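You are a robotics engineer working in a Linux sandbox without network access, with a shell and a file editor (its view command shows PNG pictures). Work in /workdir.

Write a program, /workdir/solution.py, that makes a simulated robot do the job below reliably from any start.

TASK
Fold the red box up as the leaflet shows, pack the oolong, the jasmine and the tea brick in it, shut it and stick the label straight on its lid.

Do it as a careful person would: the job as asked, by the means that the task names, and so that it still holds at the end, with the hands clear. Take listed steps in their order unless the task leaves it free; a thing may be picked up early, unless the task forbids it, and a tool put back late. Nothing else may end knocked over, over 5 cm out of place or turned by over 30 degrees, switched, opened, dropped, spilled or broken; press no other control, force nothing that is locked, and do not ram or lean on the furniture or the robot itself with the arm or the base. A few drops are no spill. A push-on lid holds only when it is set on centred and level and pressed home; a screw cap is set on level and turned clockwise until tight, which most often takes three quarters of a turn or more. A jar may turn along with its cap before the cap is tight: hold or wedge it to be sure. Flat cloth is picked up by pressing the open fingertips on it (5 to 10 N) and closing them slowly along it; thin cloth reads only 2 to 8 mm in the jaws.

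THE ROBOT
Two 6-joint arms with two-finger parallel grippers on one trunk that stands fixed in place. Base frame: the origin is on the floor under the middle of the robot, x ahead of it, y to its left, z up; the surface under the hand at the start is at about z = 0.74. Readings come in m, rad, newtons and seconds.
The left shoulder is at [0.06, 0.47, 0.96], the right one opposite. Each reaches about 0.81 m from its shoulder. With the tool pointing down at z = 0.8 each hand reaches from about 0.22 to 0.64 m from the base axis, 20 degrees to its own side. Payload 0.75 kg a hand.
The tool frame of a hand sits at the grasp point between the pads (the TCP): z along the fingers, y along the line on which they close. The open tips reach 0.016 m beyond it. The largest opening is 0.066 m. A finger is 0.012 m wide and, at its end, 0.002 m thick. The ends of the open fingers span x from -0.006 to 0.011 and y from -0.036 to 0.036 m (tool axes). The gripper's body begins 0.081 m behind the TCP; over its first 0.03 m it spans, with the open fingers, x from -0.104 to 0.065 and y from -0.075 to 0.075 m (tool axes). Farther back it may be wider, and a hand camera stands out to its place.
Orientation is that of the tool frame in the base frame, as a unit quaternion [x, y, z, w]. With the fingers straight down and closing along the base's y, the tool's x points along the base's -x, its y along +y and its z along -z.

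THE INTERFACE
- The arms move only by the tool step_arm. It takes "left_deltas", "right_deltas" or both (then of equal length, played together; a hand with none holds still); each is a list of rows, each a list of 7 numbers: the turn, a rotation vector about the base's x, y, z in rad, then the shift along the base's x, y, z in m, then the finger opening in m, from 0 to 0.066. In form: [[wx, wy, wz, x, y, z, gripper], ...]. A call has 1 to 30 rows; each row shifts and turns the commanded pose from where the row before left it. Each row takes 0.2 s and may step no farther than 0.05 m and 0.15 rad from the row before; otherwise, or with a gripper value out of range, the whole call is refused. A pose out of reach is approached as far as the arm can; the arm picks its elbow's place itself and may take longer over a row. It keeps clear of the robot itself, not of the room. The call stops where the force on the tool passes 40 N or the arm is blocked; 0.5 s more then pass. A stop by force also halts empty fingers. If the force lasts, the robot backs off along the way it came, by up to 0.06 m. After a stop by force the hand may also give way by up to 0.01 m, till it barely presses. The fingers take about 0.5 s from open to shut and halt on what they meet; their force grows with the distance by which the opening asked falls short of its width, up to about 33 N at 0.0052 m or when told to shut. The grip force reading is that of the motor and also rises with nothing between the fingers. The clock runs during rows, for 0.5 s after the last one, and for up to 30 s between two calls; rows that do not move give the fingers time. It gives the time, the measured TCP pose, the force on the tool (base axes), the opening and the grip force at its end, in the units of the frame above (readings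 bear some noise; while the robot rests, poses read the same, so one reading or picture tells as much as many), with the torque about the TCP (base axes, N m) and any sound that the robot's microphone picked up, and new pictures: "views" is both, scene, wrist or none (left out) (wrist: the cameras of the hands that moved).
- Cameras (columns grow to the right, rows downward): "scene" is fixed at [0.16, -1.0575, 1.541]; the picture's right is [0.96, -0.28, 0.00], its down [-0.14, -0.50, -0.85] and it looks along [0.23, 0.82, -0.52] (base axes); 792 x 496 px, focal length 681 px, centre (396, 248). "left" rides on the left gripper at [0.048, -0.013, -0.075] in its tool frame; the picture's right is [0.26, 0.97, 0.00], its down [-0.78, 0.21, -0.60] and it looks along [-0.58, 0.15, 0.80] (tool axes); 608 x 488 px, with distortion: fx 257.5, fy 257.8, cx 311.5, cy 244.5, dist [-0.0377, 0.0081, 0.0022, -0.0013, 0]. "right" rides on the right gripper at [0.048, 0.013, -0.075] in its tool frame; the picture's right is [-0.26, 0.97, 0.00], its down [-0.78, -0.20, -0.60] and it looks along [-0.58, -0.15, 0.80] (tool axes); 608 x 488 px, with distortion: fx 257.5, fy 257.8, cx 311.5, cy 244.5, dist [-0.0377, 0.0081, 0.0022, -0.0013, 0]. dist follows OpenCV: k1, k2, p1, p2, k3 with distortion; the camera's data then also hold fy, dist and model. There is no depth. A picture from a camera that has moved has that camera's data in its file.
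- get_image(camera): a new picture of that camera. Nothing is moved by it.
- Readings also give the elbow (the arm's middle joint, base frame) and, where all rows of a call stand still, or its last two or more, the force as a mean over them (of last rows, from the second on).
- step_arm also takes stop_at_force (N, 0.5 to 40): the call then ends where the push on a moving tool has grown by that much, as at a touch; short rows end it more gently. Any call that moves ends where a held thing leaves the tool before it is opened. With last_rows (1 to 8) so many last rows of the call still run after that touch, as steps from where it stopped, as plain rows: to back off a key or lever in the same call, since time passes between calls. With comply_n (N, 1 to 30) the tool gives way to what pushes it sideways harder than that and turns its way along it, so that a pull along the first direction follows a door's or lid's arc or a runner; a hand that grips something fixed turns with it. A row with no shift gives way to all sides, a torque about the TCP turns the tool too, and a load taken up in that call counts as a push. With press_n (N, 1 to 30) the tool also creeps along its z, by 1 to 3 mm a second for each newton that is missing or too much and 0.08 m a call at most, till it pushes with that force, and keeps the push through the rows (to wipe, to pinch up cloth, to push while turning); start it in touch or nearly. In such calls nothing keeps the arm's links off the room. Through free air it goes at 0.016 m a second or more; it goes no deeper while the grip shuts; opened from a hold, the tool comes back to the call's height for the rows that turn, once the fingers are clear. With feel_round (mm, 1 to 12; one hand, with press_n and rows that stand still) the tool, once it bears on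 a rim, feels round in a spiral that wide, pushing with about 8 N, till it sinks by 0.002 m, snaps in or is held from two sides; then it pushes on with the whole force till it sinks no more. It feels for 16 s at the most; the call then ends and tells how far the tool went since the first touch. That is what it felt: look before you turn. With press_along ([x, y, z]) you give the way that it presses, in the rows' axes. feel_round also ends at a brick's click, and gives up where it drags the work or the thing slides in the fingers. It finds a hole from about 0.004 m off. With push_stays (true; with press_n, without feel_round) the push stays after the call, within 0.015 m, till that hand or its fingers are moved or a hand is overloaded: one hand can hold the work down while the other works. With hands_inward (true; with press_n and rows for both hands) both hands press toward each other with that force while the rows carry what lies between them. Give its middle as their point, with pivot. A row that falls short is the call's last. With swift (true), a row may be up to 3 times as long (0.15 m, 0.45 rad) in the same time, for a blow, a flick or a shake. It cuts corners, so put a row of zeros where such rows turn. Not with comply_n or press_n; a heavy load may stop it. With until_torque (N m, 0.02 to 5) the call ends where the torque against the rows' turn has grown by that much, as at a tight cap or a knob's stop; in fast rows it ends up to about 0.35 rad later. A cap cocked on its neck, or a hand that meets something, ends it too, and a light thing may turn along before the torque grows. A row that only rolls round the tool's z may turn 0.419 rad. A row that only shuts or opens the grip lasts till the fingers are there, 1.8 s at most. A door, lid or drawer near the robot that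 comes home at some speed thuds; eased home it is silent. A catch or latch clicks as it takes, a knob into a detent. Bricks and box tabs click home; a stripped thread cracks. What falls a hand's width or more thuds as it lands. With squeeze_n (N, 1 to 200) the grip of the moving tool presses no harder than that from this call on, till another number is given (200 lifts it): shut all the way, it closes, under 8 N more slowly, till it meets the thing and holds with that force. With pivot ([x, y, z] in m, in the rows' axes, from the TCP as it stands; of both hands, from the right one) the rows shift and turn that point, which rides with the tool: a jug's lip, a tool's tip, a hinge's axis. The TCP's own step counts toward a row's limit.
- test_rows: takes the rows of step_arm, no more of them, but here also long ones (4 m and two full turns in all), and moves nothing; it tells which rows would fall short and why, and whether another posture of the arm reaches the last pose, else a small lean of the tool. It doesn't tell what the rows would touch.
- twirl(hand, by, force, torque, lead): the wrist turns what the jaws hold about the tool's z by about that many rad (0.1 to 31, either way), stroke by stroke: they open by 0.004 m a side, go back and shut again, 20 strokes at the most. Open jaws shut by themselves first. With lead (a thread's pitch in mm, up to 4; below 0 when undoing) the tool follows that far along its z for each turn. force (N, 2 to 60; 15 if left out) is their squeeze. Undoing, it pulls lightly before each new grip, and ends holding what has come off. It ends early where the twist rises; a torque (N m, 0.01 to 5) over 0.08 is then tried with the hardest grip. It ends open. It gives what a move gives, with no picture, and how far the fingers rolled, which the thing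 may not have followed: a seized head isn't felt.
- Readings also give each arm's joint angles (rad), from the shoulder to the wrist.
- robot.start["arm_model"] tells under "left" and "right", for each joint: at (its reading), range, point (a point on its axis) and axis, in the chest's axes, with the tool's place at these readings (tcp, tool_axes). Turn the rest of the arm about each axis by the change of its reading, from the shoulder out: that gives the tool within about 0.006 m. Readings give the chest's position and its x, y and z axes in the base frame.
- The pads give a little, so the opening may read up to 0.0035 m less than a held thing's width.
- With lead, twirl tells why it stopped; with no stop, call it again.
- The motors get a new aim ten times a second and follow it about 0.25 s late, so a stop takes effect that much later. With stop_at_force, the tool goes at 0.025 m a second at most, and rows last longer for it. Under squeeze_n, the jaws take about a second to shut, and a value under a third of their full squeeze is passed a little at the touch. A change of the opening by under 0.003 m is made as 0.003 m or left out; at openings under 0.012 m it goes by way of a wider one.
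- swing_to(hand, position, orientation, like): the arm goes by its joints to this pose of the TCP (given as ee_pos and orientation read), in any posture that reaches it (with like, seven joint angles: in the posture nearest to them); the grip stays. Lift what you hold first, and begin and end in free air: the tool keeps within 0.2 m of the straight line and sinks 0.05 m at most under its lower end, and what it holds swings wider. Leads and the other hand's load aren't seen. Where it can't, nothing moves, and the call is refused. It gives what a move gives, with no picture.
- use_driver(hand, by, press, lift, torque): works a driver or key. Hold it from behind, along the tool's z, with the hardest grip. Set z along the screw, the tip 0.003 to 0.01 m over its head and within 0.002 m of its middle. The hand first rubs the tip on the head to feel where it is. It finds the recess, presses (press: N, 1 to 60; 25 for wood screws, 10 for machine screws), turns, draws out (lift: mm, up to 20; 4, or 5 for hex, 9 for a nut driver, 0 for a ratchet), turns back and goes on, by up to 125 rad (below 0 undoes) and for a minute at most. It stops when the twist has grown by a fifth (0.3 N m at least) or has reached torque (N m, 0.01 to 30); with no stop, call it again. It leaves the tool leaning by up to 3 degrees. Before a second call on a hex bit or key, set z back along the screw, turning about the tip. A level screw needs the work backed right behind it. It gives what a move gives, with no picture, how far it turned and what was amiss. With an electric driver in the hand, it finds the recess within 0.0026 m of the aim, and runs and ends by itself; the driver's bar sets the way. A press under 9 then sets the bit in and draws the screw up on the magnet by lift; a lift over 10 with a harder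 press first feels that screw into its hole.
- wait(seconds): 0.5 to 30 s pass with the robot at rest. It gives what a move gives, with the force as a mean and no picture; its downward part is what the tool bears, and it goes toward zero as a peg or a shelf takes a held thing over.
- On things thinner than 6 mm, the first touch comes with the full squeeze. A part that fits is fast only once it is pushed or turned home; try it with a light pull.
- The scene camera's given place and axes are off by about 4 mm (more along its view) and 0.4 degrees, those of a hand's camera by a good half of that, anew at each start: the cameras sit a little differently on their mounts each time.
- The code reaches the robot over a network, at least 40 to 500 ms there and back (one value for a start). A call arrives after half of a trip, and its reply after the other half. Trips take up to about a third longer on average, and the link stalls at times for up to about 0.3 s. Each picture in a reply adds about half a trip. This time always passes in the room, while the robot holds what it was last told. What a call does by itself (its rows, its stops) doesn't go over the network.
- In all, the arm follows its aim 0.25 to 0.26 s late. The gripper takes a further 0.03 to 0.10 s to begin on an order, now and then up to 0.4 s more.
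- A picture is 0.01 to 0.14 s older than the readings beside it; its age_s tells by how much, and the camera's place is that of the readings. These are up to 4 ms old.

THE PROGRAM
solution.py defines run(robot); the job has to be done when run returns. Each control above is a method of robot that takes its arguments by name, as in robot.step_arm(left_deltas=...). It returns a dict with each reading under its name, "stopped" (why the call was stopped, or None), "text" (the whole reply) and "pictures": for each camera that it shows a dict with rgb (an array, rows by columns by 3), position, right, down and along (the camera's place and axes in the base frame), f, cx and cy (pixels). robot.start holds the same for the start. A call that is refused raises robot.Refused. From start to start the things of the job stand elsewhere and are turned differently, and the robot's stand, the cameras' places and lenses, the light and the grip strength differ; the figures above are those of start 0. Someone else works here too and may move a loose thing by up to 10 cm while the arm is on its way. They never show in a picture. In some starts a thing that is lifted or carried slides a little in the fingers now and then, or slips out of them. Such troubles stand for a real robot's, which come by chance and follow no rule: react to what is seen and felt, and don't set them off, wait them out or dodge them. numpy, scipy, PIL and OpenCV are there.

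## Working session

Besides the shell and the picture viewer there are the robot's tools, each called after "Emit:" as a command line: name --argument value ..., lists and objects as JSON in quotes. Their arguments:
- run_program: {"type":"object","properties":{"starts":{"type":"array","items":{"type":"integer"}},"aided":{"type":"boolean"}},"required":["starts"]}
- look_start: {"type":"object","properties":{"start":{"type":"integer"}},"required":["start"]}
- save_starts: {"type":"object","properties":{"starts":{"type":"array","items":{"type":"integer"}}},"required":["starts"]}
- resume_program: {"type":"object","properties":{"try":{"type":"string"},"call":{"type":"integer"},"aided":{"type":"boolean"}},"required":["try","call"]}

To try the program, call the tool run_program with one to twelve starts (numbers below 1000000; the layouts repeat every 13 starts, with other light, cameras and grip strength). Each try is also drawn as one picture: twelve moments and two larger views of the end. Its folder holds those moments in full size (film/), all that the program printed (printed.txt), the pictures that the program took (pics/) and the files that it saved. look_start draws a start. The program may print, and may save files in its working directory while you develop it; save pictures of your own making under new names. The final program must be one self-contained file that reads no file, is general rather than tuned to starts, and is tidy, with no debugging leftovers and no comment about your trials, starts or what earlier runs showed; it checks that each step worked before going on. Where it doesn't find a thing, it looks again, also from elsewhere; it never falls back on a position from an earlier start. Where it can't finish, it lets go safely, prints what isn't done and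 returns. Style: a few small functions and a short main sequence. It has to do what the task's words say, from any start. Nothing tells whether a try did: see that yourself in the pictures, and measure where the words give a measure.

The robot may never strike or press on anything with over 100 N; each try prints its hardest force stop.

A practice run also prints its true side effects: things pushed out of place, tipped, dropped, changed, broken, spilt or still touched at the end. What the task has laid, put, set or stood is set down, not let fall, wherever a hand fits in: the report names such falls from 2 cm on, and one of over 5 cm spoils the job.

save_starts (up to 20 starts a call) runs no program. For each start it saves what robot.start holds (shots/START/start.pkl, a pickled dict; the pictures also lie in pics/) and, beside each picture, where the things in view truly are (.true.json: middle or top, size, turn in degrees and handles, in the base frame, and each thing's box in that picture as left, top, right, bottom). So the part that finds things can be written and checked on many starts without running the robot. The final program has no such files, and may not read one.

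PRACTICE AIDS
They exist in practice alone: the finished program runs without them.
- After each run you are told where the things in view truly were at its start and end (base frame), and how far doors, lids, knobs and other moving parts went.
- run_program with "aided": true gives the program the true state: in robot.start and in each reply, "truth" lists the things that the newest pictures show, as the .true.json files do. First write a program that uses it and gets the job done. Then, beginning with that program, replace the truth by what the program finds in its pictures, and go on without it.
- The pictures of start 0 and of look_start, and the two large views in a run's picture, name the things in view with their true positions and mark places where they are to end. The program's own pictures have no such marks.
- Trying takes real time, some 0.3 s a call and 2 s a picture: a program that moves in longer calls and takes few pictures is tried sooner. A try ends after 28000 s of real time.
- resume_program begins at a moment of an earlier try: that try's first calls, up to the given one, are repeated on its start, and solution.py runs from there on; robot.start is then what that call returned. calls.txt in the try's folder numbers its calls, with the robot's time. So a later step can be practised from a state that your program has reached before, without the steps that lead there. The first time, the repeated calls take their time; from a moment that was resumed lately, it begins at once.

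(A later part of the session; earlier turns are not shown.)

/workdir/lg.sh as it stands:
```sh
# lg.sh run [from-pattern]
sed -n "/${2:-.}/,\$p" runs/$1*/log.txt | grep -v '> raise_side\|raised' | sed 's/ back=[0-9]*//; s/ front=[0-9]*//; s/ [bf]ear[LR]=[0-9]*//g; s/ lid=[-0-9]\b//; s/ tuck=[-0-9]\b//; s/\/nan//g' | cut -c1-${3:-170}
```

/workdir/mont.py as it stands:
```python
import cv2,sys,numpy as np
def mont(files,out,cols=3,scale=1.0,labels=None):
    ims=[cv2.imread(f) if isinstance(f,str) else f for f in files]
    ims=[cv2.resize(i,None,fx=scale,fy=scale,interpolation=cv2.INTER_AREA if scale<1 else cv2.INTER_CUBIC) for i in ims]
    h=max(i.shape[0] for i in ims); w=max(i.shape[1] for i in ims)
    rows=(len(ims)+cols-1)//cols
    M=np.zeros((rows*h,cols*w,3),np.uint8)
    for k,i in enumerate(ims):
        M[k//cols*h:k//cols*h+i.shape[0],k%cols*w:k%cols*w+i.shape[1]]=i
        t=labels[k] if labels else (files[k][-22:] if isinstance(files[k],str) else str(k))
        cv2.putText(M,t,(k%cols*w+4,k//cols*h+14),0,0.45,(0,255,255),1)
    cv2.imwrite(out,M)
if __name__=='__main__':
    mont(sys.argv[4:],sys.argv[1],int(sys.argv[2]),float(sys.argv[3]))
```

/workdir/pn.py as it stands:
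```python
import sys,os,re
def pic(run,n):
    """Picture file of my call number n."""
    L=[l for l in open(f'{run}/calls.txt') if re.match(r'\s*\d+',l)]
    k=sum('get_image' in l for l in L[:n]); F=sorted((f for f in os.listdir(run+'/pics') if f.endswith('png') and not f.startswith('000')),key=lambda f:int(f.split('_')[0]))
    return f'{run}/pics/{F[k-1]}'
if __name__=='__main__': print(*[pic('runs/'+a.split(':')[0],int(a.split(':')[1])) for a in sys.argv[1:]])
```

```bash
cd /workdir; sh lg.sh 104_start83 'STEP 9' 200 | head -50; grep goal runs/104_start83/log.txt
```

```text
782 STEP 9 sticking the label on
782  > centre_box
782  > take_label right
784   look label 2 (411 -367 276) (0 -3 815 -83 0)
792  * label shut innerL=87 lid=91 wingL=98 box(358 33 -95) err(-2 -1 1) r(397 69 75)e(0 -1 -1)w0.0 (391 83 75 -84 24)
801  * label over lid=91 wingR=98 box(358 33 -95) err(-2 -1 1) l(-6 11 131)e(4 1 1)w64.5 r(23 -14 85)e(1 1 -2)w0.0 (379 66 27 -173 47)
802   label error None 72
804  > take_label right
806   look label 25 (389 -355 199) (-4 -4 767 -173 47)
812  * label shut innerL=87 lid=91 wingL=98 box(358 33 -95) err(-3 0 0) r(371 60 77)e(1 -1 1)w0.0 (379 70 27 -173 47)
821  * label over lid=91 wingR=98 box(358 33 -95) err(-3 0 0) l(-7 9 131)e(3 -1 1)w64.5 r(24 -16 87)e(2 -1 0)w0.0 (379 70 27 -173 47)
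822   label error None 74
824  > take_label right
826   look label 4 (385 -354 194) (-8 -3 767 -173 47)
832  * label shut innerL=87 lid=91 wingL=98 box(358 33 -95) err(-3 0 0) r(369 59 77)e(0 0 1)w0.0 (380 71 27 -173 47)
841  * label over lid=91 wingR=98 box(358 33 -95) err(-3 0 0) l(-10 11 131)e(0 1 1)w64.5 r(23 -16 86)e(1 -1 -1)w0.0 (380 71 27 -173 47)
842   label error None 73
844 FAILED in stick_label : the label does not come off the feeder 
844  > back_off left
846  > back_off right
852   fit 0.86 box(358 33 -95) err(-2 -1 1)
852  > centre_box
852  > take_label right
854   look label 1 (384 -354 194) (-9 -3 767 -173 47)
860  * label shut innerL=87 lid=91 wingL=98 box(358 33 -95) err(-2 -1 1) r(369 53 78)e(0 1 2)w0.0 (379 66 27 -173 47)
868  * label over lid=91 wingR=98 box(358 33 -95) err(-2 -1 1) l(-7 13 133)e(3 3 3)w64.5 r(22 -15 88)e(-0 0 1)w0.0 (379 66 27 -173 47)
869   label error None 75
871  > take_label right
873   look label 0 (384 -354 194) (-9 -3 767 -173 47)
879  * label shut innerL=87 lid=91 wingL=98 box(358 33 -95) err(-3 0 0) r(368 58 76)e(-1 1 0)w0.0 (380 71 27 -173 47)
886  * label over lid=91 wingR=98 box(358 33 -95) err(-3 0 0) l(-9 12 131)e(1 2 1)w64.5 r(21 -16 87)e(-1 -1 0)w0.0 (380 71 27 -173 47)
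887   label error None 74
889  > take_label right
891   look label 0 (384 -354 194) (-9 -3 767 -173 47)
897  * label shut innerL=87 lid=91 wingL=98 box(358 33 -95) err(-4 0 0) r(369 58 76)e(-1 1 0)w0.0 (380 71 27 -173 47)
906  * label over lid=91 wingR=98 box(358 33 -95) err(-4 0 0) l(-9 12 130)e(1 2 0)w64.5 r(22 -16 88)e(0 -1 1)w0.0 (380 71 27 -173 47)
907   label error None 75
909 FAILED in stick_label : the label does not come off the feeder 
909 GAVE UP Failed('the label does not come off the feeder') ['persist:1349', 'stick_label:1335', 'bring_label:1332']
912 END innerL=87 innerR=88 lid=91 outerL=90 outerR=89 topL=92 topR=92 tuck=88 wingL=98 wingR=98 box(358 33 -95) err(-4 1 0)
912 END oolon(49 -12 21 -91 0) jasmi(6 27 21 -8 0) tea b(-46 5 14 90 0) label(379 68 27 -78 47)
29 goal (368 34) edge 0.275 l(409 -368 277) o(497 287 0) t(354 269 40) j(469 379 0)
```

```bash
cd /workdir; ls runs/104_start83/m07* runs/104_start83/m080*; python3 pn.py 104_start83:784; grep -h 'label shut' runs/10[0-4]*/log.txt runs/09*/log.txt| sed 's/.*err/err/' | cut -c1-140
```

```text
runs/104_start83/m0726r_wingR.jpg
runs/104_start83/m0748l_72.jpg
runs/104_start83/m0764r_entry.jpg
runs/104_start83/m0766r_in.jpg
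runs/104_start83/m0771r_pressed.jpg
runs/104_start83/m0781l_lid90.jpg
runs/104_start83/m0791r_labelshut.jpg
runs/104_start83/m0800l_labelover.jpg
runs/104_start83/pics/847_right.png
err(4 0 0) r(414 92 75)e(1 -1 -1)w0.3 (404 107 78 -62 0)
err(0 4 0) r(370 286 78)e(1 2 2)w0.2 (359 296 77 -59 0)
err(4 3 0) r(327 204 77)e(0 1 1)w0.2 (331 211 75 -105 22)
err(1 -2 -0) r(415 124 76)e(-0 1 0)w0.0 (404 135 75 -61 20)
err(1 2 0) r(357 162 75)e(0 0 -1)w0.3 (359 172 74 -104 31)
err(-0 4 -1) r(392 75 79)e(-2 0 3)w0.0 (390 88 78 -83 5)
err(-3 -1 -0) r(426 176 77)e(-1 1 1)w0.2 (415 185 77 -57 0)
err(3 1 1) r(349 212 76)e(1 -0 0)w0.0 (342 223 75 -82 12)
err(1 1 -0) r(379 67 77)e(-1 1 1)w0.0 (380 77 75 -102 19)
err(1 -3 0) r(357 123 75)e(-1 -1 -1)w0.0 (355 136 74 -102 29)
err(5 0 -0) r(416 135 78)e(-0 1 2)w0.1 (405 143 77 -66 0)
err(4 -2 -0) r(384 50 77)e(-0 0 1)w0.0 (382 58 75 -105 18)
err(2 -1 -1) r(386 255 78)e(1 1 2)w0.0 (371 263 76 -51 4)
err(2 1 -0) r(403 118 80)e(-0 4 4)w0.0 (394 125 79 -62 5)
err(-1 1 1) r(364 273 76)e(1 1 -0)w0.1 (355 283 74 -59 25)
err(2 2 -0) r(324 212 81)e(1 -1 5)w0.1 (326 221 78 -105 0)
err(-2 -1 1) r(397 69 75)e(0 -1 -1)w0.0 (391 83 75 -84 24)
err(-3 0 0) r(371 60 77)e(1 -1 1)w0.0 (379 70 27 -173 47)
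err(-3 0 0) r(369 59 77)e(0 0 1)w0.0 (380 71 27 -173 47)
err(-2 -1 1) r(369 53 78)e(0 1 2)w0.0 (379 66 27 -173 47)
err(-3 0 0) r(368 58 76)e(-1 1 0)w0.0 (380 71 27 -173 47)
err(-4 0 0) r(369 58 76)e(-1 1 0)w0.0 (380 71 27 -173 47)
err(-2 0 -0) r(421 180 76)e(-1 1 0)w0.0 (411 192 75 -57 23)
err(4 3 0) r(325 263 78)e(-2 -0 2)w0.0 (321 271 78 -81 3)
err(-1 -2 0) r(366 127 79)e(0 -1 3)w0.1 (363 140 78 -102 0)
err(3 0 0) r(341 214 76)e(-0 1 0)w0.0 (333 223 75 -82 12)
err(-0 0 1) r(362 71 75)e(0 0 -1)w0.0 (364 84 75 -102 22)
err(8 -3 -1) r(375 64 75)e(-0 1 -1)w0.0 (372 71 74 -104 27)
err(-1 4 -0) r(391 68 76)e(-1 1 0)w0.0 (391 81 74 -84 27)
err(-0 -4 -0) r(424 189 80)e(0 2 4)w0.1 (406 199 77 -57 0)
err(3 2 -0) r(330 259 77)e(-1 1 1)w0.0 (324 268 75 -82 9)
err(5 -3 1) r(434 73 78)e(1 1 2)w0.1 (421 83 77 -66 0)
err(5 4 0) r(322 216 80)e(-1 1 4)w0.0 (326 221 77 -105 0)
err(-1 -2 -0) r(424 129 78)e(-1 1 2)w0.0 (410 137 75 -61 7)
err(-0 3 -0) r(394 69 79)e(1 -0 3)w0.0 (393 82 76 -84 10)
err(-3 -2 0) r(435 180 77)e(1 2 1)w0.2 (421 190 75 -57 11)
err(1 -3 -0) r(383 22 80)e(-0 1 4)w0.1 (379 32 79 -101 0)
err(0 -1 -0) r(366 120 78)e(0 1 2)w0.0 (362 130 78 -102 0)
err(3 2 1) r(382 210 79)e(-0 -1 3)w0.0 (373 217 77 -51 0)
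```

```bash
cd /workdir; d=runs/104_start83; python3 mont.py v/a.png 3 0.8 $d/pics/847_right.png $d/m0791r_labelshut.jpg runs/104_start77/m*labelshut.jpg $d/zr.jpg $d/zs.jpg runs/104_start84/m*labelshut.jpg; sed -n '784,802p' $d/calls.txt
```

```text
784 1579.4 s get_image
785 1587.2 s step_arm
786 1589.1 s step_arm
787 1591.2 s step_arm
788 1592.3 s step_arm
789 1593.5 s step_arm
790 1594.5 s step_arm
791 1596.2 s step_arm
792 1596.5 s get_image
793 1598.6 s step_arm
794 1600.8 s step_arm
795 1604.3 s step_arm
796 1609.4 s step_arm
797 1610.9 s step_arm
798 1612.0 s step_arm
799 1613.1 s step_arm
800 1614.3 s step_arm
801 1614.7 s get_image
802 1615.2 s get_image
```

View /workdir/v/a.png

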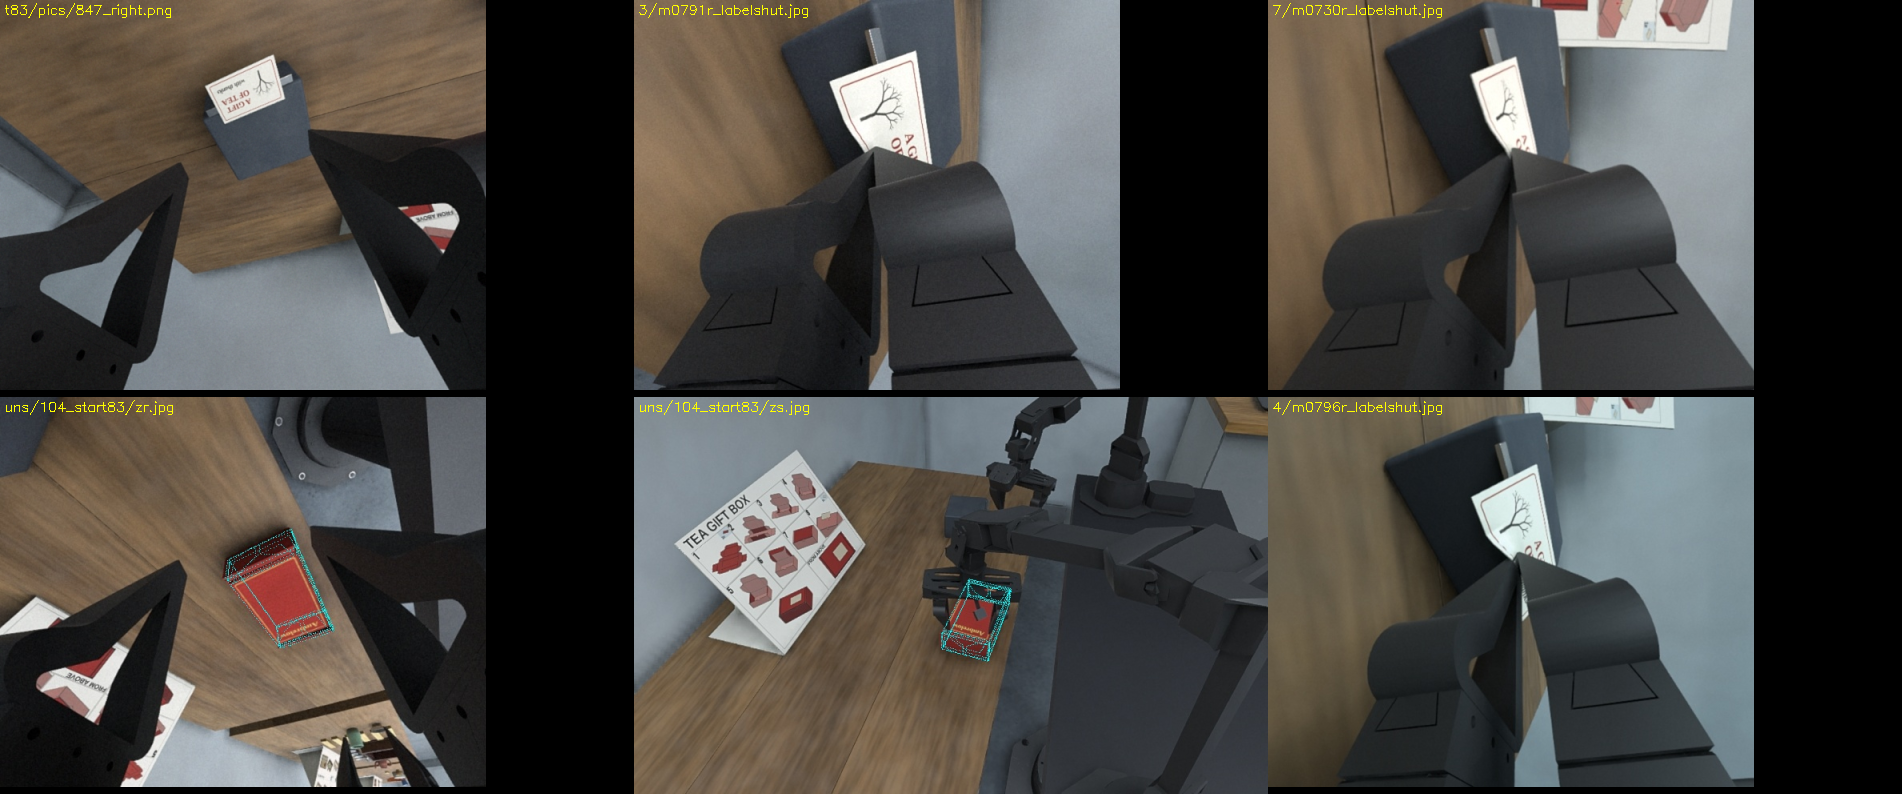

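```bash
cd /workdir; grep -h 'label over' runs/10[0-4]*/log.txt runs/09*/log.txt| sed 's/.*) r(/r(/' | cut -c1-140 | head -70 | awk 'NR%2==1'
```

```text
949  * label over innerR=87 lid=66 tuck=103 wingL=97 wingR=-13 box(355 34 -95) err(4 0 0) l(-8 12 133)e(2 2 3)w65.3 r(21 -15 88)e(-1 -0 1)w0
961  * label over innerR=87 lid=68 tuck=102 wingL=97 wingR=-14 box(355 34 -95) err(-1 3 -0) l(-5 17 134)e(3 2 3)w65.3 r(16 -16 88)e(-1 -0 1)
761  * label over innerR=87 wingR=98 box(362 35 -97) err(0 4 0) l(-8 12 133)e(2 2 3)w65.3 r(21 -16 87)e(-1 -1 0)w0.2 (19 -1 77 -97 35)
735  * label over wingL=94 wingR=98 box(364 31 -95) err(4 3 0) l(-10 10 132)e(0 -0 2)w64.6 r(22 -15 87)e(-0 0 -0)w0.2 (22 -6 79 -96 34)
745  * label over wingL=94 wingR=98 box(364 31 -95) err(2 3 0) l(-8 13 132)e(1 1 2)w64.6 r(23 -11 87)e(-0 0 0)w0.2 (24 -2 79 -95 35)
843  * label over wingL=98 wingR=99 box(357 27 -97) err(1 2 0) l(-6 12 130)e(4 2 0)w65.1 r(22 -16 86)e(0 -1 -1)w0.3 (23 -4 76 -97 35)
849  * label over wingL=98 wingR=99 box(357 27 -97) err(-3 4 0) l(-5 16 130)e(4 2 0)w65.1 r(25 -11 87)e(0 -0 -0)w0.3 (26 0 77 -97 34)
834  * label over innerR=87 wingR=94 box(369 31 -96) err(-2 3 -1) l(-8 13 131)e(3 1 1)w65.4 r(26 -15 85)e(2 -1 -2)w0.0 (27 -2 77 -96 35)
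846  * label over innerR=87 wingR=94 box(369 31 -96) err(-2 3 -1) l(-7 13 130)e(3 1 0)w65.4 r(26 -13 86)e(0 -1 -1)w0.0 (26 1 77 -96 35)
936  * label over wingR=99 box(378 41 -92) err(-5 2 -0) l(-5 13 131)e(2 0 1)w65.0 r(23 -10 86)e(0 0 -1)w0.2 (21 3 79 -92 35)
764  * label over innerL=87 wingL=95 wingR=97 box(365 31 -93) err(3 1 1) l(-8 9 130)e(2 -1 0)w64.8 r(22 -15 87)e(-0 0 -0)w0.0 (17 -2 75 -92 
772  * label over innerL=87 wingL=95 wingR=97 box(365 31 -93) err(2 -1 1) l(-10 11 131)e(3 0 1)w64.8 r(27 -16 87)e(0 -1 -0)w0.0 (22 -4 76 -9
742  * label over innerL=87 lid=70 tuck=102 wingL=100 wingR=94 box(357 58 -99) err(-1 2 -0) l(-9 12 129)e(0 0 -1)w65.0 r(23 -14 88)e(0 -0 1)
902  * label over wingR=97 box(382 32 -100) err(1 -3 0) l(-11 13 131)e(-1 3 1)w65.1 r(22 -16 85)e(-0 -1 -2)w0.0 (17 -3 76 -100 35)
801  * label over innerR=87 lid=70 topR=93 tuck=102 wingR=98 box(366 32 -96) err(5 0 -0) l(-7 11 133)e(3 1 3)w65.3 r(22 -15 87)e(-0 0 -0)w0.
808  * label over innerR=87 lid=70 tuck=102 wingR=98 box(366 32 -96) err(1 -0 0) l(-7 15 133)e(4 1 3)w65.3 r(21 -14 87)e(-0 -1 0)w0.0 (20 -3
790  * label over lid=91 wingR=99 box(348 59 -90) err(4 -2 -0) l(-7 8 132)e(3 -2 2)w64.8 r(21 -16 87)e(-1 -1 0)w0.0 (15 -9 78 -90 34)
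800  * label over lid=91 wingR=99 box(348 59 -90) err(3 -0 -0) l(-4 11 132)e(4 -1 2)w64.8 r(26 -10 87)e(0 0 -0)w0.0 (21 -4 77 -90 35)
756  * label over innerR=87 lid=91 wingR=98 box(357 43 -95) err(0 -1 -1) l(-6 13 133)e(4 1 3)w64.6 r(25 -14 86)e(0 0 -1)w0.0 (20 -4 76 -95 3
742  * label over innerR=87 lid=91 wingR=98 box(348 27 -96) err(1 3 -0) l(-7 11 131)e(2 -0 1)w64.7 r(25 -11 87)e(1 0 -0)w0.0 (25 -3 79 -96 3
770  * label over lid=91 wingR=98 box(362 32 -96) err(2 2 -0) l(-5 10 133)e(5 -0 3)w66.0 r(23 -13 87)e(1 2 -0)w0.1 (23 -3 77 -96 35)
779  * label over lid=91 wingR=98 box(362 32 -96) err(1 4 -0) l(-4 12 133)e(5 0 3)w66.0 r(25 -14 88)e(-0 0 1)w0.1 (25 -3 78 -96 35)
801  * label over lid=91 wingR=98 box(358 33 -95) err(-2 -1 1) l(-6 11 131)e(4 1 1)w64.5 r(23 -14 85)e(1 1 -2)w0.0 (379 66 27 -173 47)
841  * label over lid=91 wingR=98 box(358 33 -95) err(-3 0 0) l(-10 11 131)e(0 1 1)w64.5 r(23 -16 86)e(1 -1 -1)w0.0 (380 71 27 -173 47)
886  * label over lid=91 wingR=98 box(358 33 -95) err(-3 0 0) l(-9 12 131)e(1 2 1)w64.5 r(21 -16 87)e(-1 -1 0)w0.0 (380 71 27 -173 47)
806  * label over innerL=87 innerR=86 lid=91 topR=93 wingL=99 wingR=98 box(377 37 -93) err(-2 0 -0) l(-8 12 131)e(2 2 1)w65.3 r(23 -16 85)e(
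815  * label over innerL=87 innerR=86 lid=91 topR=93 wingL=99 wingR=98 box(377 37 -93) err(-5 1 -1) l(-7 15 130)e(2 2 0)w65.3 r(26 -11 86)e(
783  * label over lid=91 wingL=99 wingR=98 box(349 35 -98) err(2 5 0) l(-4 11 133)e(5 -1 3)w64.5 r(26 -14 87)e(-0 -0 0)w0.0 (26 -6 78 -97 34
791  * label over lid=91 wingL=99 wingR=98 box(349 35 -98) err(2 5 0) l(-3 13 133)e(6 0 3)w64.5 r(26 -9 87)e(0 1 0)w0.0 (26 -1 78 -98 34)
735  * label over lid=89 wingR=99 box(364 35 -97) err(-2 -0 0) l(-5 12 133)e(3 0 3)w66.0 r(23 -14 89)e(-1 -0 2)w0.1 (18 -0 79 -97 34)
743  * label over lid=89 wingR=99 box(364 35 -97) err(-2 0 0) l(-4 12 133)e(4 0 3)w66.0 r(27 -11 87)e(-0 1 -0)w0.1 (21 1 76 -97 34)
736  * label over wingL=98 wingR=97 box(362 21 -92) err(3 1 -0) l(-7 11 132)e(3 1 2)w65.1 r(30 -13 87)e(0 0 -0)w0.0 (23 -4 76 -93 35)
838  * label over innerL=87 wingL=98 wingR=98 box(367 55 -95) err(8 -3 -1) l(-8 11 131)e(2 1 1)w65.0 r(22 -14 87)e(0 1 0)w0.0 (16 -11 77 -95
849  * label over innerL=87 wingL=98 wingR=98 box(367 55 -95) err(4 -3 -1) l(-7 15 132)e(3 1 2)w65.0 r(25 -10 86)e(1 -0 -1)w0.0 (20 -7 78 -9
858  * label over innerR=85 topR=94 wingR=99 box(372 30 -96) err(-2 3 0) l(-9 13 131)e(2 1 1)w65.5 r(22 -13 87)e(-1 0 0)w0.0 (25 -0 78 -95 3
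```

```bash
cd /workdir; sh lg.sh 104_start79 'STEP 5' 190 | head -60
```

```text
394 STEP 5 rolling the side walls in
394  > centre_box
396   see 0.74 l/77 box(363 58 -94) err(4 -4 0)
404   see 0.93 r innerR=17/34 box(362 60 -94) err(5 0 1)
413  > fork_side right
414   see 0.95 r outerR=50 topR=4/-1 innerR=26/29 box(361 62 -94) err(4 -2 -0)
420  * fork innerR=98 topR=14 box(360 66 -96) err(5 -6 2) l(-69 53 88)e(-6 -0 1)w2.1 r(87 -4 44)e(-0 3 4)w45.8
422  > latch_side right
426   see 0.96 l box(360 69 -97) err(3 -5 2)
430  * bent innerR=135 topR=19 box(361 69 -96) err(2 -5 1) l(62 -16 17)e(-2 2 3)w5.5 r(89 -5 50)e(-2 -2 3)w44.3
432  * poke innerR=132 topR=29 box(361 68 -96) err(2 -4 1) l(66 -16 18)e(-1 2 2)w4.8 r(89 -5 49)e(-2 -2 2)w44.5
434  * poke innerR=129 topR=36 box(361 68 -96) err(2 -4 1) l(71 -19 18)e(1 -1 2)w5.0 r(89 -5 50)e(-2 -3 3)w44.5
436  * poke innerR=127 topR=41 box(361 67 -96) err(2 -3 1) l(73 -19 17)e(-0 -1 0)w4.8 r(90 -5 50)e(-1 -2 2)w44.5
438  * poke innerR=125 topR=47 box(361 67 -96) err(2 -3 1) l(75 -19 17)e(-1 -1 -1)w4.6 r(90 -4 50)e(-1 -2 3)w44.5
440  * poke innerR=123 topR=52 box(361 67 -96) err(2 -3 1) l(77 -20 17)e(-1 -2 -1)w4.6 r(90 -4 50)e(-1 -2 3)w44.5
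442  * poke innerR=121 topR=58 box(361 66 -96) err(2 -2 1) l(80 -20 16)e(-2 -2 -2)w4.6 r(90 -4 51)e(-1 -1 4)w44.3
444  * down innerR=119 topR=61 box(359 66 -97) err(4 -2 2) l(82 -21 15)e(-0 -3 -3)w4.2 r(91 -5 40)e(-1 -2 3)w46.2
446  * down innerR=109 topR=71 box(359 66 -97) err(4 -2 2) l(81 -22 14)e(-1 -4 -4)w4.4 r(90 -5 39)e(-1 -2 3)w47.0
447 SOUND heard: click
448  * down innerR=85 topR=95 box(358 65 -96) err(5 -1 1) l(82 -21 15)e(0 -3 -4)w5.0 r(92 -5 36)e(1 -2 -0)w47.3
450  * down innerR=85 topR=95 box(357 65 -96) err(6 -1 1) l(82 -22 14)e(1 -4 -5)w4.8 r(92 -5 35)e(1 -3 -1)w47.9
452  * back innerR=85 topR=96 box(357 65 -96) err(6 -1 1) l(57 -19 18)e(1 -1 -1)w5.7 r(92 -6 35)e(1 -3 -1)w47.9
454  * home innerR=85 topR=96 box(357 65 -96) err(6 -1 1) l(56 -19 18)e(0 -1 -0)w5.7 r(93 -5 35)e(2 -2 -1)w48.3
462   fit 0.89 outerR=86/89 topR=69/94 innerR=75 box(359 68 -98) err(7 -2 -0)
466   fit 0.90 outerR=86/89 topR=93/94 innerR=86/86 box(359 68 -98) err(6 -1 -0)
466  > centre_box
488  > fork_side left
496  * fork innerL=99 innerR=86 topL=14 topR=93 box(361 65 -98) err(10 -1 1) l(-90 -2 43)e(-3 5 4)w44.7 r(69 45 91)e(-0 -2 3)w1.9
498  > latch_side left
500   see 0.96 r box(363 62 -96) err(8 3 -0)
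504  * bent innerL=133 innerR=86 topL=28 box(365 60 -95) err(6 5 -1) l(-83 -5 48)e(3 1 1)w43.3 r(-60 -15 15)e(3 3 0)w5.5
506  * poke innerL=130 innerR=86 topL=35 box(365 62 -94) err(6 3 -2) l(-84 -5 49)e(2 1 2)w43.5 r(-64 -17 13)e(3 1 -2)w5.0
508  * poke innerL=127 innerR=86 topL=43 box(364 63 -94) err(7 2 -2) l(-86 -4 48)e(0 2 2)w43.5 r(-68 -19 13)e(2 -1 -3)w5.0
510  * poke innerL=124 innerR=86 topL=50 topR=93 box(365 63 -94) err(6 2 -2) l(-86 -4 49)e(0 2 2)w43.5 r(-71 -18 11)e(2 -0 -5)w5.0
512  * poke innerL=122 innerR=86 topL=56 topR=93 box(364 63 -94) err(7 2 -2) l(-86 -4 49)e(0 2 2)w43.3 r(-73 -18 11)e(3 -0 -6)w4.8
514  * poke innerL=120 innerR=86 topL=60 topR=93 box(364 64 -94) err(7 1 -2) l(-86 -5 49)e(0 2 3)w43.5 r(-75 -19 12)e(4 -1 -6)w4.8
516  * poke innerL=120 innerR=86 topL=60 topR=93 box(362 65 -96) err(9 -0 -0) l(-88 -3 49)e(-2 4 2)w43.7 r(-78 -18 12)e(4 -0 -6)w4.4
518  * down innerL=117 innerR=86 topL=62 topR=93 box(362 65 -96) err(9 -0 -0) l(-88 -3 40)e(-2 4 4)w45.1 r(-78 -19 10)e(4 -1 -9)w4.6
520  * down innerL=108 innerR=86 topL=72 box(362 65 -96) err(9 -0 -0) l(-87 -4 38)e(-1 3 2)w46.6 r(-77 -19 8)e(5 -1 -11)w4.6
522  * down innerL=100 innerR=86 topL=79 box(361 65 -96) err(10 -0 -0) l(-87 -4 38)e(-1 3 2)w47.7 r(-78 -19 9)e(4 -1 -10)w3.8
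524  * down innerL=99 innerR=86 topL=81 box(361 65 -96) err(10 -0 -0) l(-88 -5 37)e(-2 2 0)w48.3 r(-78 -19 7)e(4 -1 -11)w3.6
526  * down innerL=93 innerR=86 topL=86 box(361 66 -96) err(10 -1 -0) l(-88 -5 36)e(-2 2 -0)w49.3 r(-78 -19 8)e(4 -1 -11)w2.7
528  * eased innerL=102 innerR=86 topL=78 box(359 67 -96) err(12 -2 -0) l(-89 -5 43)e(-3 2 -4)w44.9 r(-79 -22 8)e(2 -4 -10)w4.2
530  * poke innerL=103 innerR=86 topL=78 box(360 68 -96) err(11 -3 -0) l(-90 -3 44)e(-4 3 -2)w44.9 r(-81 -20 11)e(4 -2 -8)w3.8
532  * down innerL=103 innerR=86 topL=78 box(360 68 -96) err(11 -3 -0) l(-89 -3 38)e(-3 3 2)w46.4 r(-81 -21 8)e(4 -3 -11)w3.8
534  * down innerL=102 innerR=86 topL=78 box(360 68 -96) err(11 -3 -0) l(-90 -3 37)e(-4 3 1)w46.8 r(-81 -20 8)e(4 -2 -11)w3.8
536  * down innerL=99 innerR=86 topL=81 box(360 68 -96) err(11 -3 -0) l(-90 -3 37)e(-4 3 1)w47.5 r(-81 -20 8)e(4 -2 -11)w3.8
538  * down innerL=93 innerR=86 topL=86 box(360 68 -96) err(11 -3 -0) l(-90 -3 36)e(-4 3 -0)w48.3 r(-81 -20 7)e(4 -2 -12)w2.9
540  * down innerR=86 box(360 68 -96) err(11 -3 -0) l(-91 -4 35)e(-5 3 -1)w49.1 r(-81 -20 7)e(4 -2 -12)w2.3
542  * eased innerL=99 innerR=86 topL=82 box(360 69 -96) err(11 -4 -0) l(-91 -3 42)e(-6 4 -5)w45.1 r(-82 -21 9)e(3 -3 -11)w3.6
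544  * down innerL=99 innerR=86 topL=82 box(360 69 -96) err(11 -4 -0) l(-91 -2 38)e(-5 5 2)w46.2 r(-82 -21 9)e(3 -3 -11)w3.4
546  * down innerL=99 innerR=86 topL=82 box(360 69 -96) err(11 -4 -0) l(-91 -2 38)e(-5 4 2)w46.8 r(-82 -21 7)e(3 -3 -12)w3.4
548  * down innerL=98 innerR=86 topL=83 box(360 69 -96) err(11 -4 -0) l(-91 -3 37)e(-5 4 1)w47.7 r(-83 -21 8)e(2 -3 -11)w3.4
550  * down innerL=96 innerR=86 topL=85 box(360 69 -96) err(11 -4 -0) l(-91 -3 37)e(-5 3 0)w48.3 r(-83 -21 8)e(2 -3 -11)w3.2
552  * down innerR=86 box(359 69 -96) err(12 -4 -0) l(-92 -4 36)e(-6 3 -0)w49.1 r(-83 -21 8)e(2 -3 -11)w2.5
554  * eased innerL=98 innerR=86 topL=83 box(359 70 -96) err(12 -5 -0) l(-92 -4 43)e(-6 3 -4)w44.9 r(-83 -21 8)e(2 -3 -11)w3.4
556  * down innerL=98 innerR=86 topL=82 box(359 70 -96) err(12 -5 -0) l(-92 -2 38)e(-6 4 1)w46.2 r(-83 -21 8)e(2 -3 -11)w3.4
558  * down innerL=98 innerR=86 topL=83 box(359 70 -96) err(12 -5 -0) l(-91 -3 37)e(-6 4 1)w47.0 r(-83 -21 8)e(2 -3 -11)w3.4
560  * down innerL=97 innerR=86 topL=83 box(359 70 -96) err(12 -5 -0) l(-91 -3 37)e(-5 4 1)w47.7 r(-83 -21 7)e(2 -3 -12)w3.4
562  * down innerL=95 innerR=86 topL=86 box(359 70 -96) err(12 -5 -0) l(-92 -3 36)e(-6 3 0)w48.3 r(-83 -21 7)e(2 -3 -12)w3.2
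```

```bash
cd /workdir; sh lg.sh 104_start79 'STEP 5' 190 | sed -n '61,90p'; sh lg.sh 104_start82 'STEP 5' 190 | head -64
```

```text
564  * down innerR=86 box(359 70 -96) err(12 -5 -0) l(-92 -3 36)e(-6 4 -0)w48.7 r(-83 -22 7)e(2 -4 -12)w2.5
566  * back innerL=85 innerR=86 topL=95 wingL=-5 box(348 51 -94) err(23 14 -2) tilt6 l(-79 -16 35)e(7 -9 -1)w48.9 r(-62 -34 8)e(-6 -16 -11)w2.5
573 FAILED in fit : the box is not to be seen 
573  > back_off left
575  > back_off right
581 FAILED in fit : the box is not to be seen 
581 GAVE UP Failed('the box is not to be seen') ['persist:1348', 'stand_back:776', 'locate:773', 'fit:769']
584 END innerL=92 innerR=862 outerL=90 outerR=89 topL=89 wingL=-1 box(248 -122 167) err(123 187 97) tilt51
584 END oolon(-58 -619 18 -155 0) jasmi(72 -600 18 90 0) tea b(-166 -605 11 103 0) label(-204 162 75 88 0)
366 STEP 5 rolling the side walls in
366  > centre_box
368   see 0.86 l/76 box(368 33 -95) err(0 -1 1)
375   see 0.95 r innerR=19/20 box(364 36 -95) err(-1 1 -0)
385  > fork_side right
386   see 0.85 r outerR=50 topR=3/1 innerR=25/38 box(364 41 -96) err(-1 -1 -0)
393  * fork innerR=-43 outerR=72 topR=-10 box(367 44 -97) err(-4 -4 1) l(-71 54 86)e(-9 -1 -2)w1.9 r(89 -9 34)e(2 -2 -5)w44.3
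395  > latch_side right
399   see 0.71 l box(363 63 -96) err(-0 -23 -0)
403  * bent innerR=-11 outerR=50 topR=-2 box(367 62 -96) err(-4 -22 -0) tilt2 l(61 -14 14)e(-3 4 -1)w6.7 r(83 -9 38)e(-3 -2 0)w44.0
405  * poke innerR=-21 outerR=57 topR=-5 box(369 57 -98) err(-6 -17 2) l(67 -15 14)e(-0 3 -1)w6.2 r(83 -9 38)e(-3 -2 0)w44.3
407  * poke innerR=-24 outerR=59 topR=-6 box(369 55 -98) err(-6 -15 2) l(68 -15 14)e(-2 3 -2)w6.2 r(84 -8 38)e(-3 -1 0)w44.3
409  * poke innerR=-28 outerR=62 topR=-7 box(372 52 -99) err(-9 -12 3) l(70 -15 14)e(-3 3 -3)w5.9 r(85 -8 37)e(-2 -1 -0)w44.3
411  * poke innerR=-29 outerR=64 topR=-7 box(377 48 -102) err(-14 -8 6) l(72 -13 15)e(-4 5 -3)w5.7 r(85 -7 37)e(-1 0 -0)w44.3
413  * poke innerR=-30 outerR=65 topR=-7 box(377 47 -102) err(-14 -7 6) l(74 -13 15)e(-5 5 -3)w5.7 r(86 -6 37)e(-1 1 -0)w44.6
415  * poke innerR=-32 outerR=66 topR=-8 box(378 45 -102) err(-15 -5 6) l(76 -12 15)e(-6 6 -4)w5.4 r(87 -5 37)e(0 2 -1)w44.6
417  * down innerR=-19 outerR=56 topR=-4 box(375 42 -102) err(-12 -2 6) l(81 -15 16)e(-1 3 -2)w5.9 r(90 -9 29)e(3 -2 -7)w44.3
419  * down innerR=-19 outerR=56 topR=-2 box(374 42 -102) err(-11 -2 6) tilt2 l(81 -16 15)e(-0 2 -3)w5.9 r(91 -8 28)e(4 -1 -8)w44.6
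421  * down innerR=-14 outerR=50 box(374 43 -102) err(-11 -3 6) tilt2 l(82 -16 16)e(0 2 -3)w6.2 r(95 -10 23)e(8 -3 -14)w45.1
422 STOPPED stopped in row 1 (right hand): the held thing left the tool; the commanded pose is now the measured one
424  * down outerR=39 box(363 48 -98) err(-0 -8 2) l(86 -20 17)e(4 -2 -2)w7.0 r(96 -11 21)e(9 -3 -15)w41.8
426  * down outerR=39 box(362 48 -98) err(1 -8 2) l(86 -20 17)e(4 -2 -2)w7.0 r(96 -12 21)e(9 -5 -16)w41.0
428  * eased outerR=45 box(360 51 -99) err(3 -11 3) tilt4 l(85 -19 17)e(3 -1 -2)w6.7 r(88 -13 32)e(1 -6 -6)w44.8
430  * poke outerR=45 box(362 51 -100) err(1 -11 4) tilt4 l(85 -18 17)e(1 -0 -2)w6.7 r(88 -12 33)e(1 -5 -5)w44.8
432  * down outerR=42 box(361 49 -101) err(2 -9 5) tilt4 l(87 -21 17)e(2 -3 -2)w6.7 r(88 -16 30)e(2 -8 -7)w43.7
434  * down outerR=40 box(360 50 -101) err(3 -10 5) tilt3 l(88 -22 18)e(4 -4 -1)w6.7 r(92 -18 24)e(5 -11 -12)w44.0
436  * down outerR=38 box(359 50 -101) err(4 -10 5) tilt3 l(89 -23 18)e(4 -5 -1)w6.7 r(94 -19 21)e(7 -12 -16)w42.7
438  * down outerR=38 box(359 50 -101) err(4 -10 5) tilt3 l(89 -23 18)e(4 -5 -1)w6.7 r(94 -19 20)e(7 -12 -16)w42.4
440  * down outerR=38 box(358 50 -100) err(5 -10 4) tilt2 l(90 -24 18)e(5 -6 -1)w6.5 r(94 -19 21)e(7 -12 -16)w41.6
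442  * eased outerR=44 box(361 50 -101) err(2 -10 5) tilt3 l(88 -20 18)e(3 -2 -1)w6.2 r(87 -14 31)e(1 -6 -7)w44.8
444  * poke outerR=44 box(364 50 -101) err(-1 -10 5) tilt4 l(88 -19 20)e(0 -1 -0)w6.5 r(88 -12 31)e(1 -5 -6)w44.6
446  * down outerR=42 box(365 48 -103) err(-2 -8 7) tilt3 l(90 -20 20)e(2 -2 1)w6.7 r(88 -15 30)e(2 -8 -6)w43.7
448  * down outerR=40 box(365 48 -103) err(-2 -8 7) l(91 -21 20)e(3 -3 0)w6.7 r(90 -16 26)e(3 -9 -10)w44.0
450  * down outerR=37 box(369 49 -104) err(-6 -9 8) l(92 -22 20)e(4 -4 0)w6.5 r(93 -17 21)e(6 -10 -15)w43.7
452  * down outerR=36 box(369 49 -104) err(-6 -9 8) l(92 -22 19)e(4 -4 -1)w6.5 r(93 -17 21)e(6 -10 -15)w43.2
454  * down innerR=2 outerR=36 box(369 49 -104) err(-6 -9 8) l(92 -23 19)e(4 -5 -0)w6.5 r(93 -18 20)e(7 -11 -16)w42.4
456  * eased outerR=39 box(372 49 -105) err(-9 -9 9) tilt2 l(91 -19 20)e(3 -1 0)w6.2 r(88 -12 31)e(2 -5 -7)w44.8
458  * poke outerR=40 box(374 49 -106) err(-11 -9 10) tilt2 l(91 -18 20)e(-0 -0 -0)w6.7 r(88 -12 31)e(2 -5 -7)w44.8
460  * down outerR=40 box(375 47 -107) err(-12 -7 11) l(92 -20 21)e(2 -2 0)w6.5 r(89 -13 30)e(2 -6 -7)w44.0
462  * down outerR=39 box(373 48 -107) err(-10 -8 11) l(93 -21 19)e(2 -3 -1)w6.5 r(91 -14 26)e(4 -7 -10)w44.0
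464  * down innerR=7 outerR=33 topR=3 box(374 48 -107) err(-11 -8 11) l(93 -21 19)e(2 -3 -1)w6.2 r(92 -16 23)e(5 -9 -13)w44.8
466  * down innerR=7 outerR=27 topR=3 box(374 48 -107) err(-11 -8 11) l(93 -21 18)e(2 -3 -2)w6.2 r(93 -16 22)e(6 -9 -14)w44.8
468  * down innerR=7 outerR=27 topR=3 box(374 48 -107) err(-11 -8 11) l(94 -22 18)e(3 -4 -2)w6.2 r(93 -17 22)e(6 -10 -14)w44.8
470  * back innerR=7 outerR=28 topR=3 box(374 48 -107) err(-11 -8 11) tilt2 l(53 -14 19)e(-2 4 -0)w7.0 r(93 -17 22)e(6 -9 -14)w44.6
478   fit 0.81 outerR=72 topR=70/1 innerR=75/-1/69 box(357 73 -117) err(-0 1 -1)
482   fit 0.92 outerR=41/40 topR=-12/1 innerR=16/-1 box(357 73 -117) err(0 2 -1) !front=86/69
482  > centre_box
484   see 0.90 l/69 box(357 73 -117) err(0 4 -1)
491  * rim  l(-55 -51 39)e(-0 0 1)w2.4
497   fit 0.91 box(368 30 -94) err(3 -2 0) !topR=-12/1 !innerR=16/-1
499   see 0.84 l box(368 30 -94) err(-1 -1 0)
504  > fork_side right
505   see 0.85 r outerR=38 topR=-13 innerR=13 box(366 31 -94) err(3 3 -1)
511  * fork innerR=-57 topR=-13 box(367 36 -96) err(2 -2 1) l(-68 49 87)e(-5 0 -1)w1.9 r(86 -9 40)e(-1 -2 1)w45.6
513  > latch_side right
517   see 0.77 l box(374 56 -99) err(-5 -22 4)
521  * bent innerR=-20 outerR=50 box(374 56 -99) err(-5 -22 4) tilt2 l(62 -17 13)e(-2 1 -2)w5.7 r(82 -11 40)e(-4 -4 1)w44.3
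523  * poke innerR=-31 outerR=65 topR=-5 box(372 48 -99) err(-3 -14 4) tilt3 l(69 -18 16)e(3 -0 1)w5.1 r(83 -9 41)e(-4 -2 2)w42.1
525  * poke innerR=-33 outerR=66 topR=-5 box(372 45 -99) err(-3 -11 4) tilt3 l(71 -19 16)e(2 -1 -0)w5.1 r(84 -10 40)e(-3 -2 1)w43.5
527  * poke innerR=-34 outerR=67 topR=-5 box(374 44 -99) err(-5 -10 4) tilt3 l(72 -18 15)e(-1 0 -2)w5.1 r(85 -9 40)e(-2 -2 1)w43.5
529  * poke innerR=-38 outerR=70 topR=-6 box(375 42 -100) err(-6 -8 5) tilt3 l(74 -17 15)e(-2 1 -2)w4.9 r(85 -7 40)e(-1 -0 1)w43.5
531  * poke innerR=-44 outerR=76 topR=-8 box(376 39 -100) err(-7 -5 5) tilt2 l(75 -16 15)e(-4 2 -3)w4.6 r(86 -7 40)e(-1 0 1)w43.5
533  * poke innerR=-49 outerR=80 topR=-10 box(377 37 -100) err(-8 -3 5) tilt2 l(77 -16 15)e(-5 2 -4)w4.6 r(86 -5 41)e(-1 2 2)w43.5
535  * down innerR=-28 outerR=61 topR=-4 box(376 36 -101) err(-7 -2 6) l(80 -18 14)e(-2 0 -5)w5.1 r(89 -10 30)e(3 -2 -6)w43.2
```

```bash
cd /workdir; d=runs/104_start79; python3 mont.py v/a.png 3 0.9 $d/m0503r_bent.jpg $d/m0513r_poke.jpg $d/m0525r_down.jpg $d/m0539r_down.jpg $d/m056[5-9]r_back.jpg $d/zs.jpg
```

```text
(no output)
```

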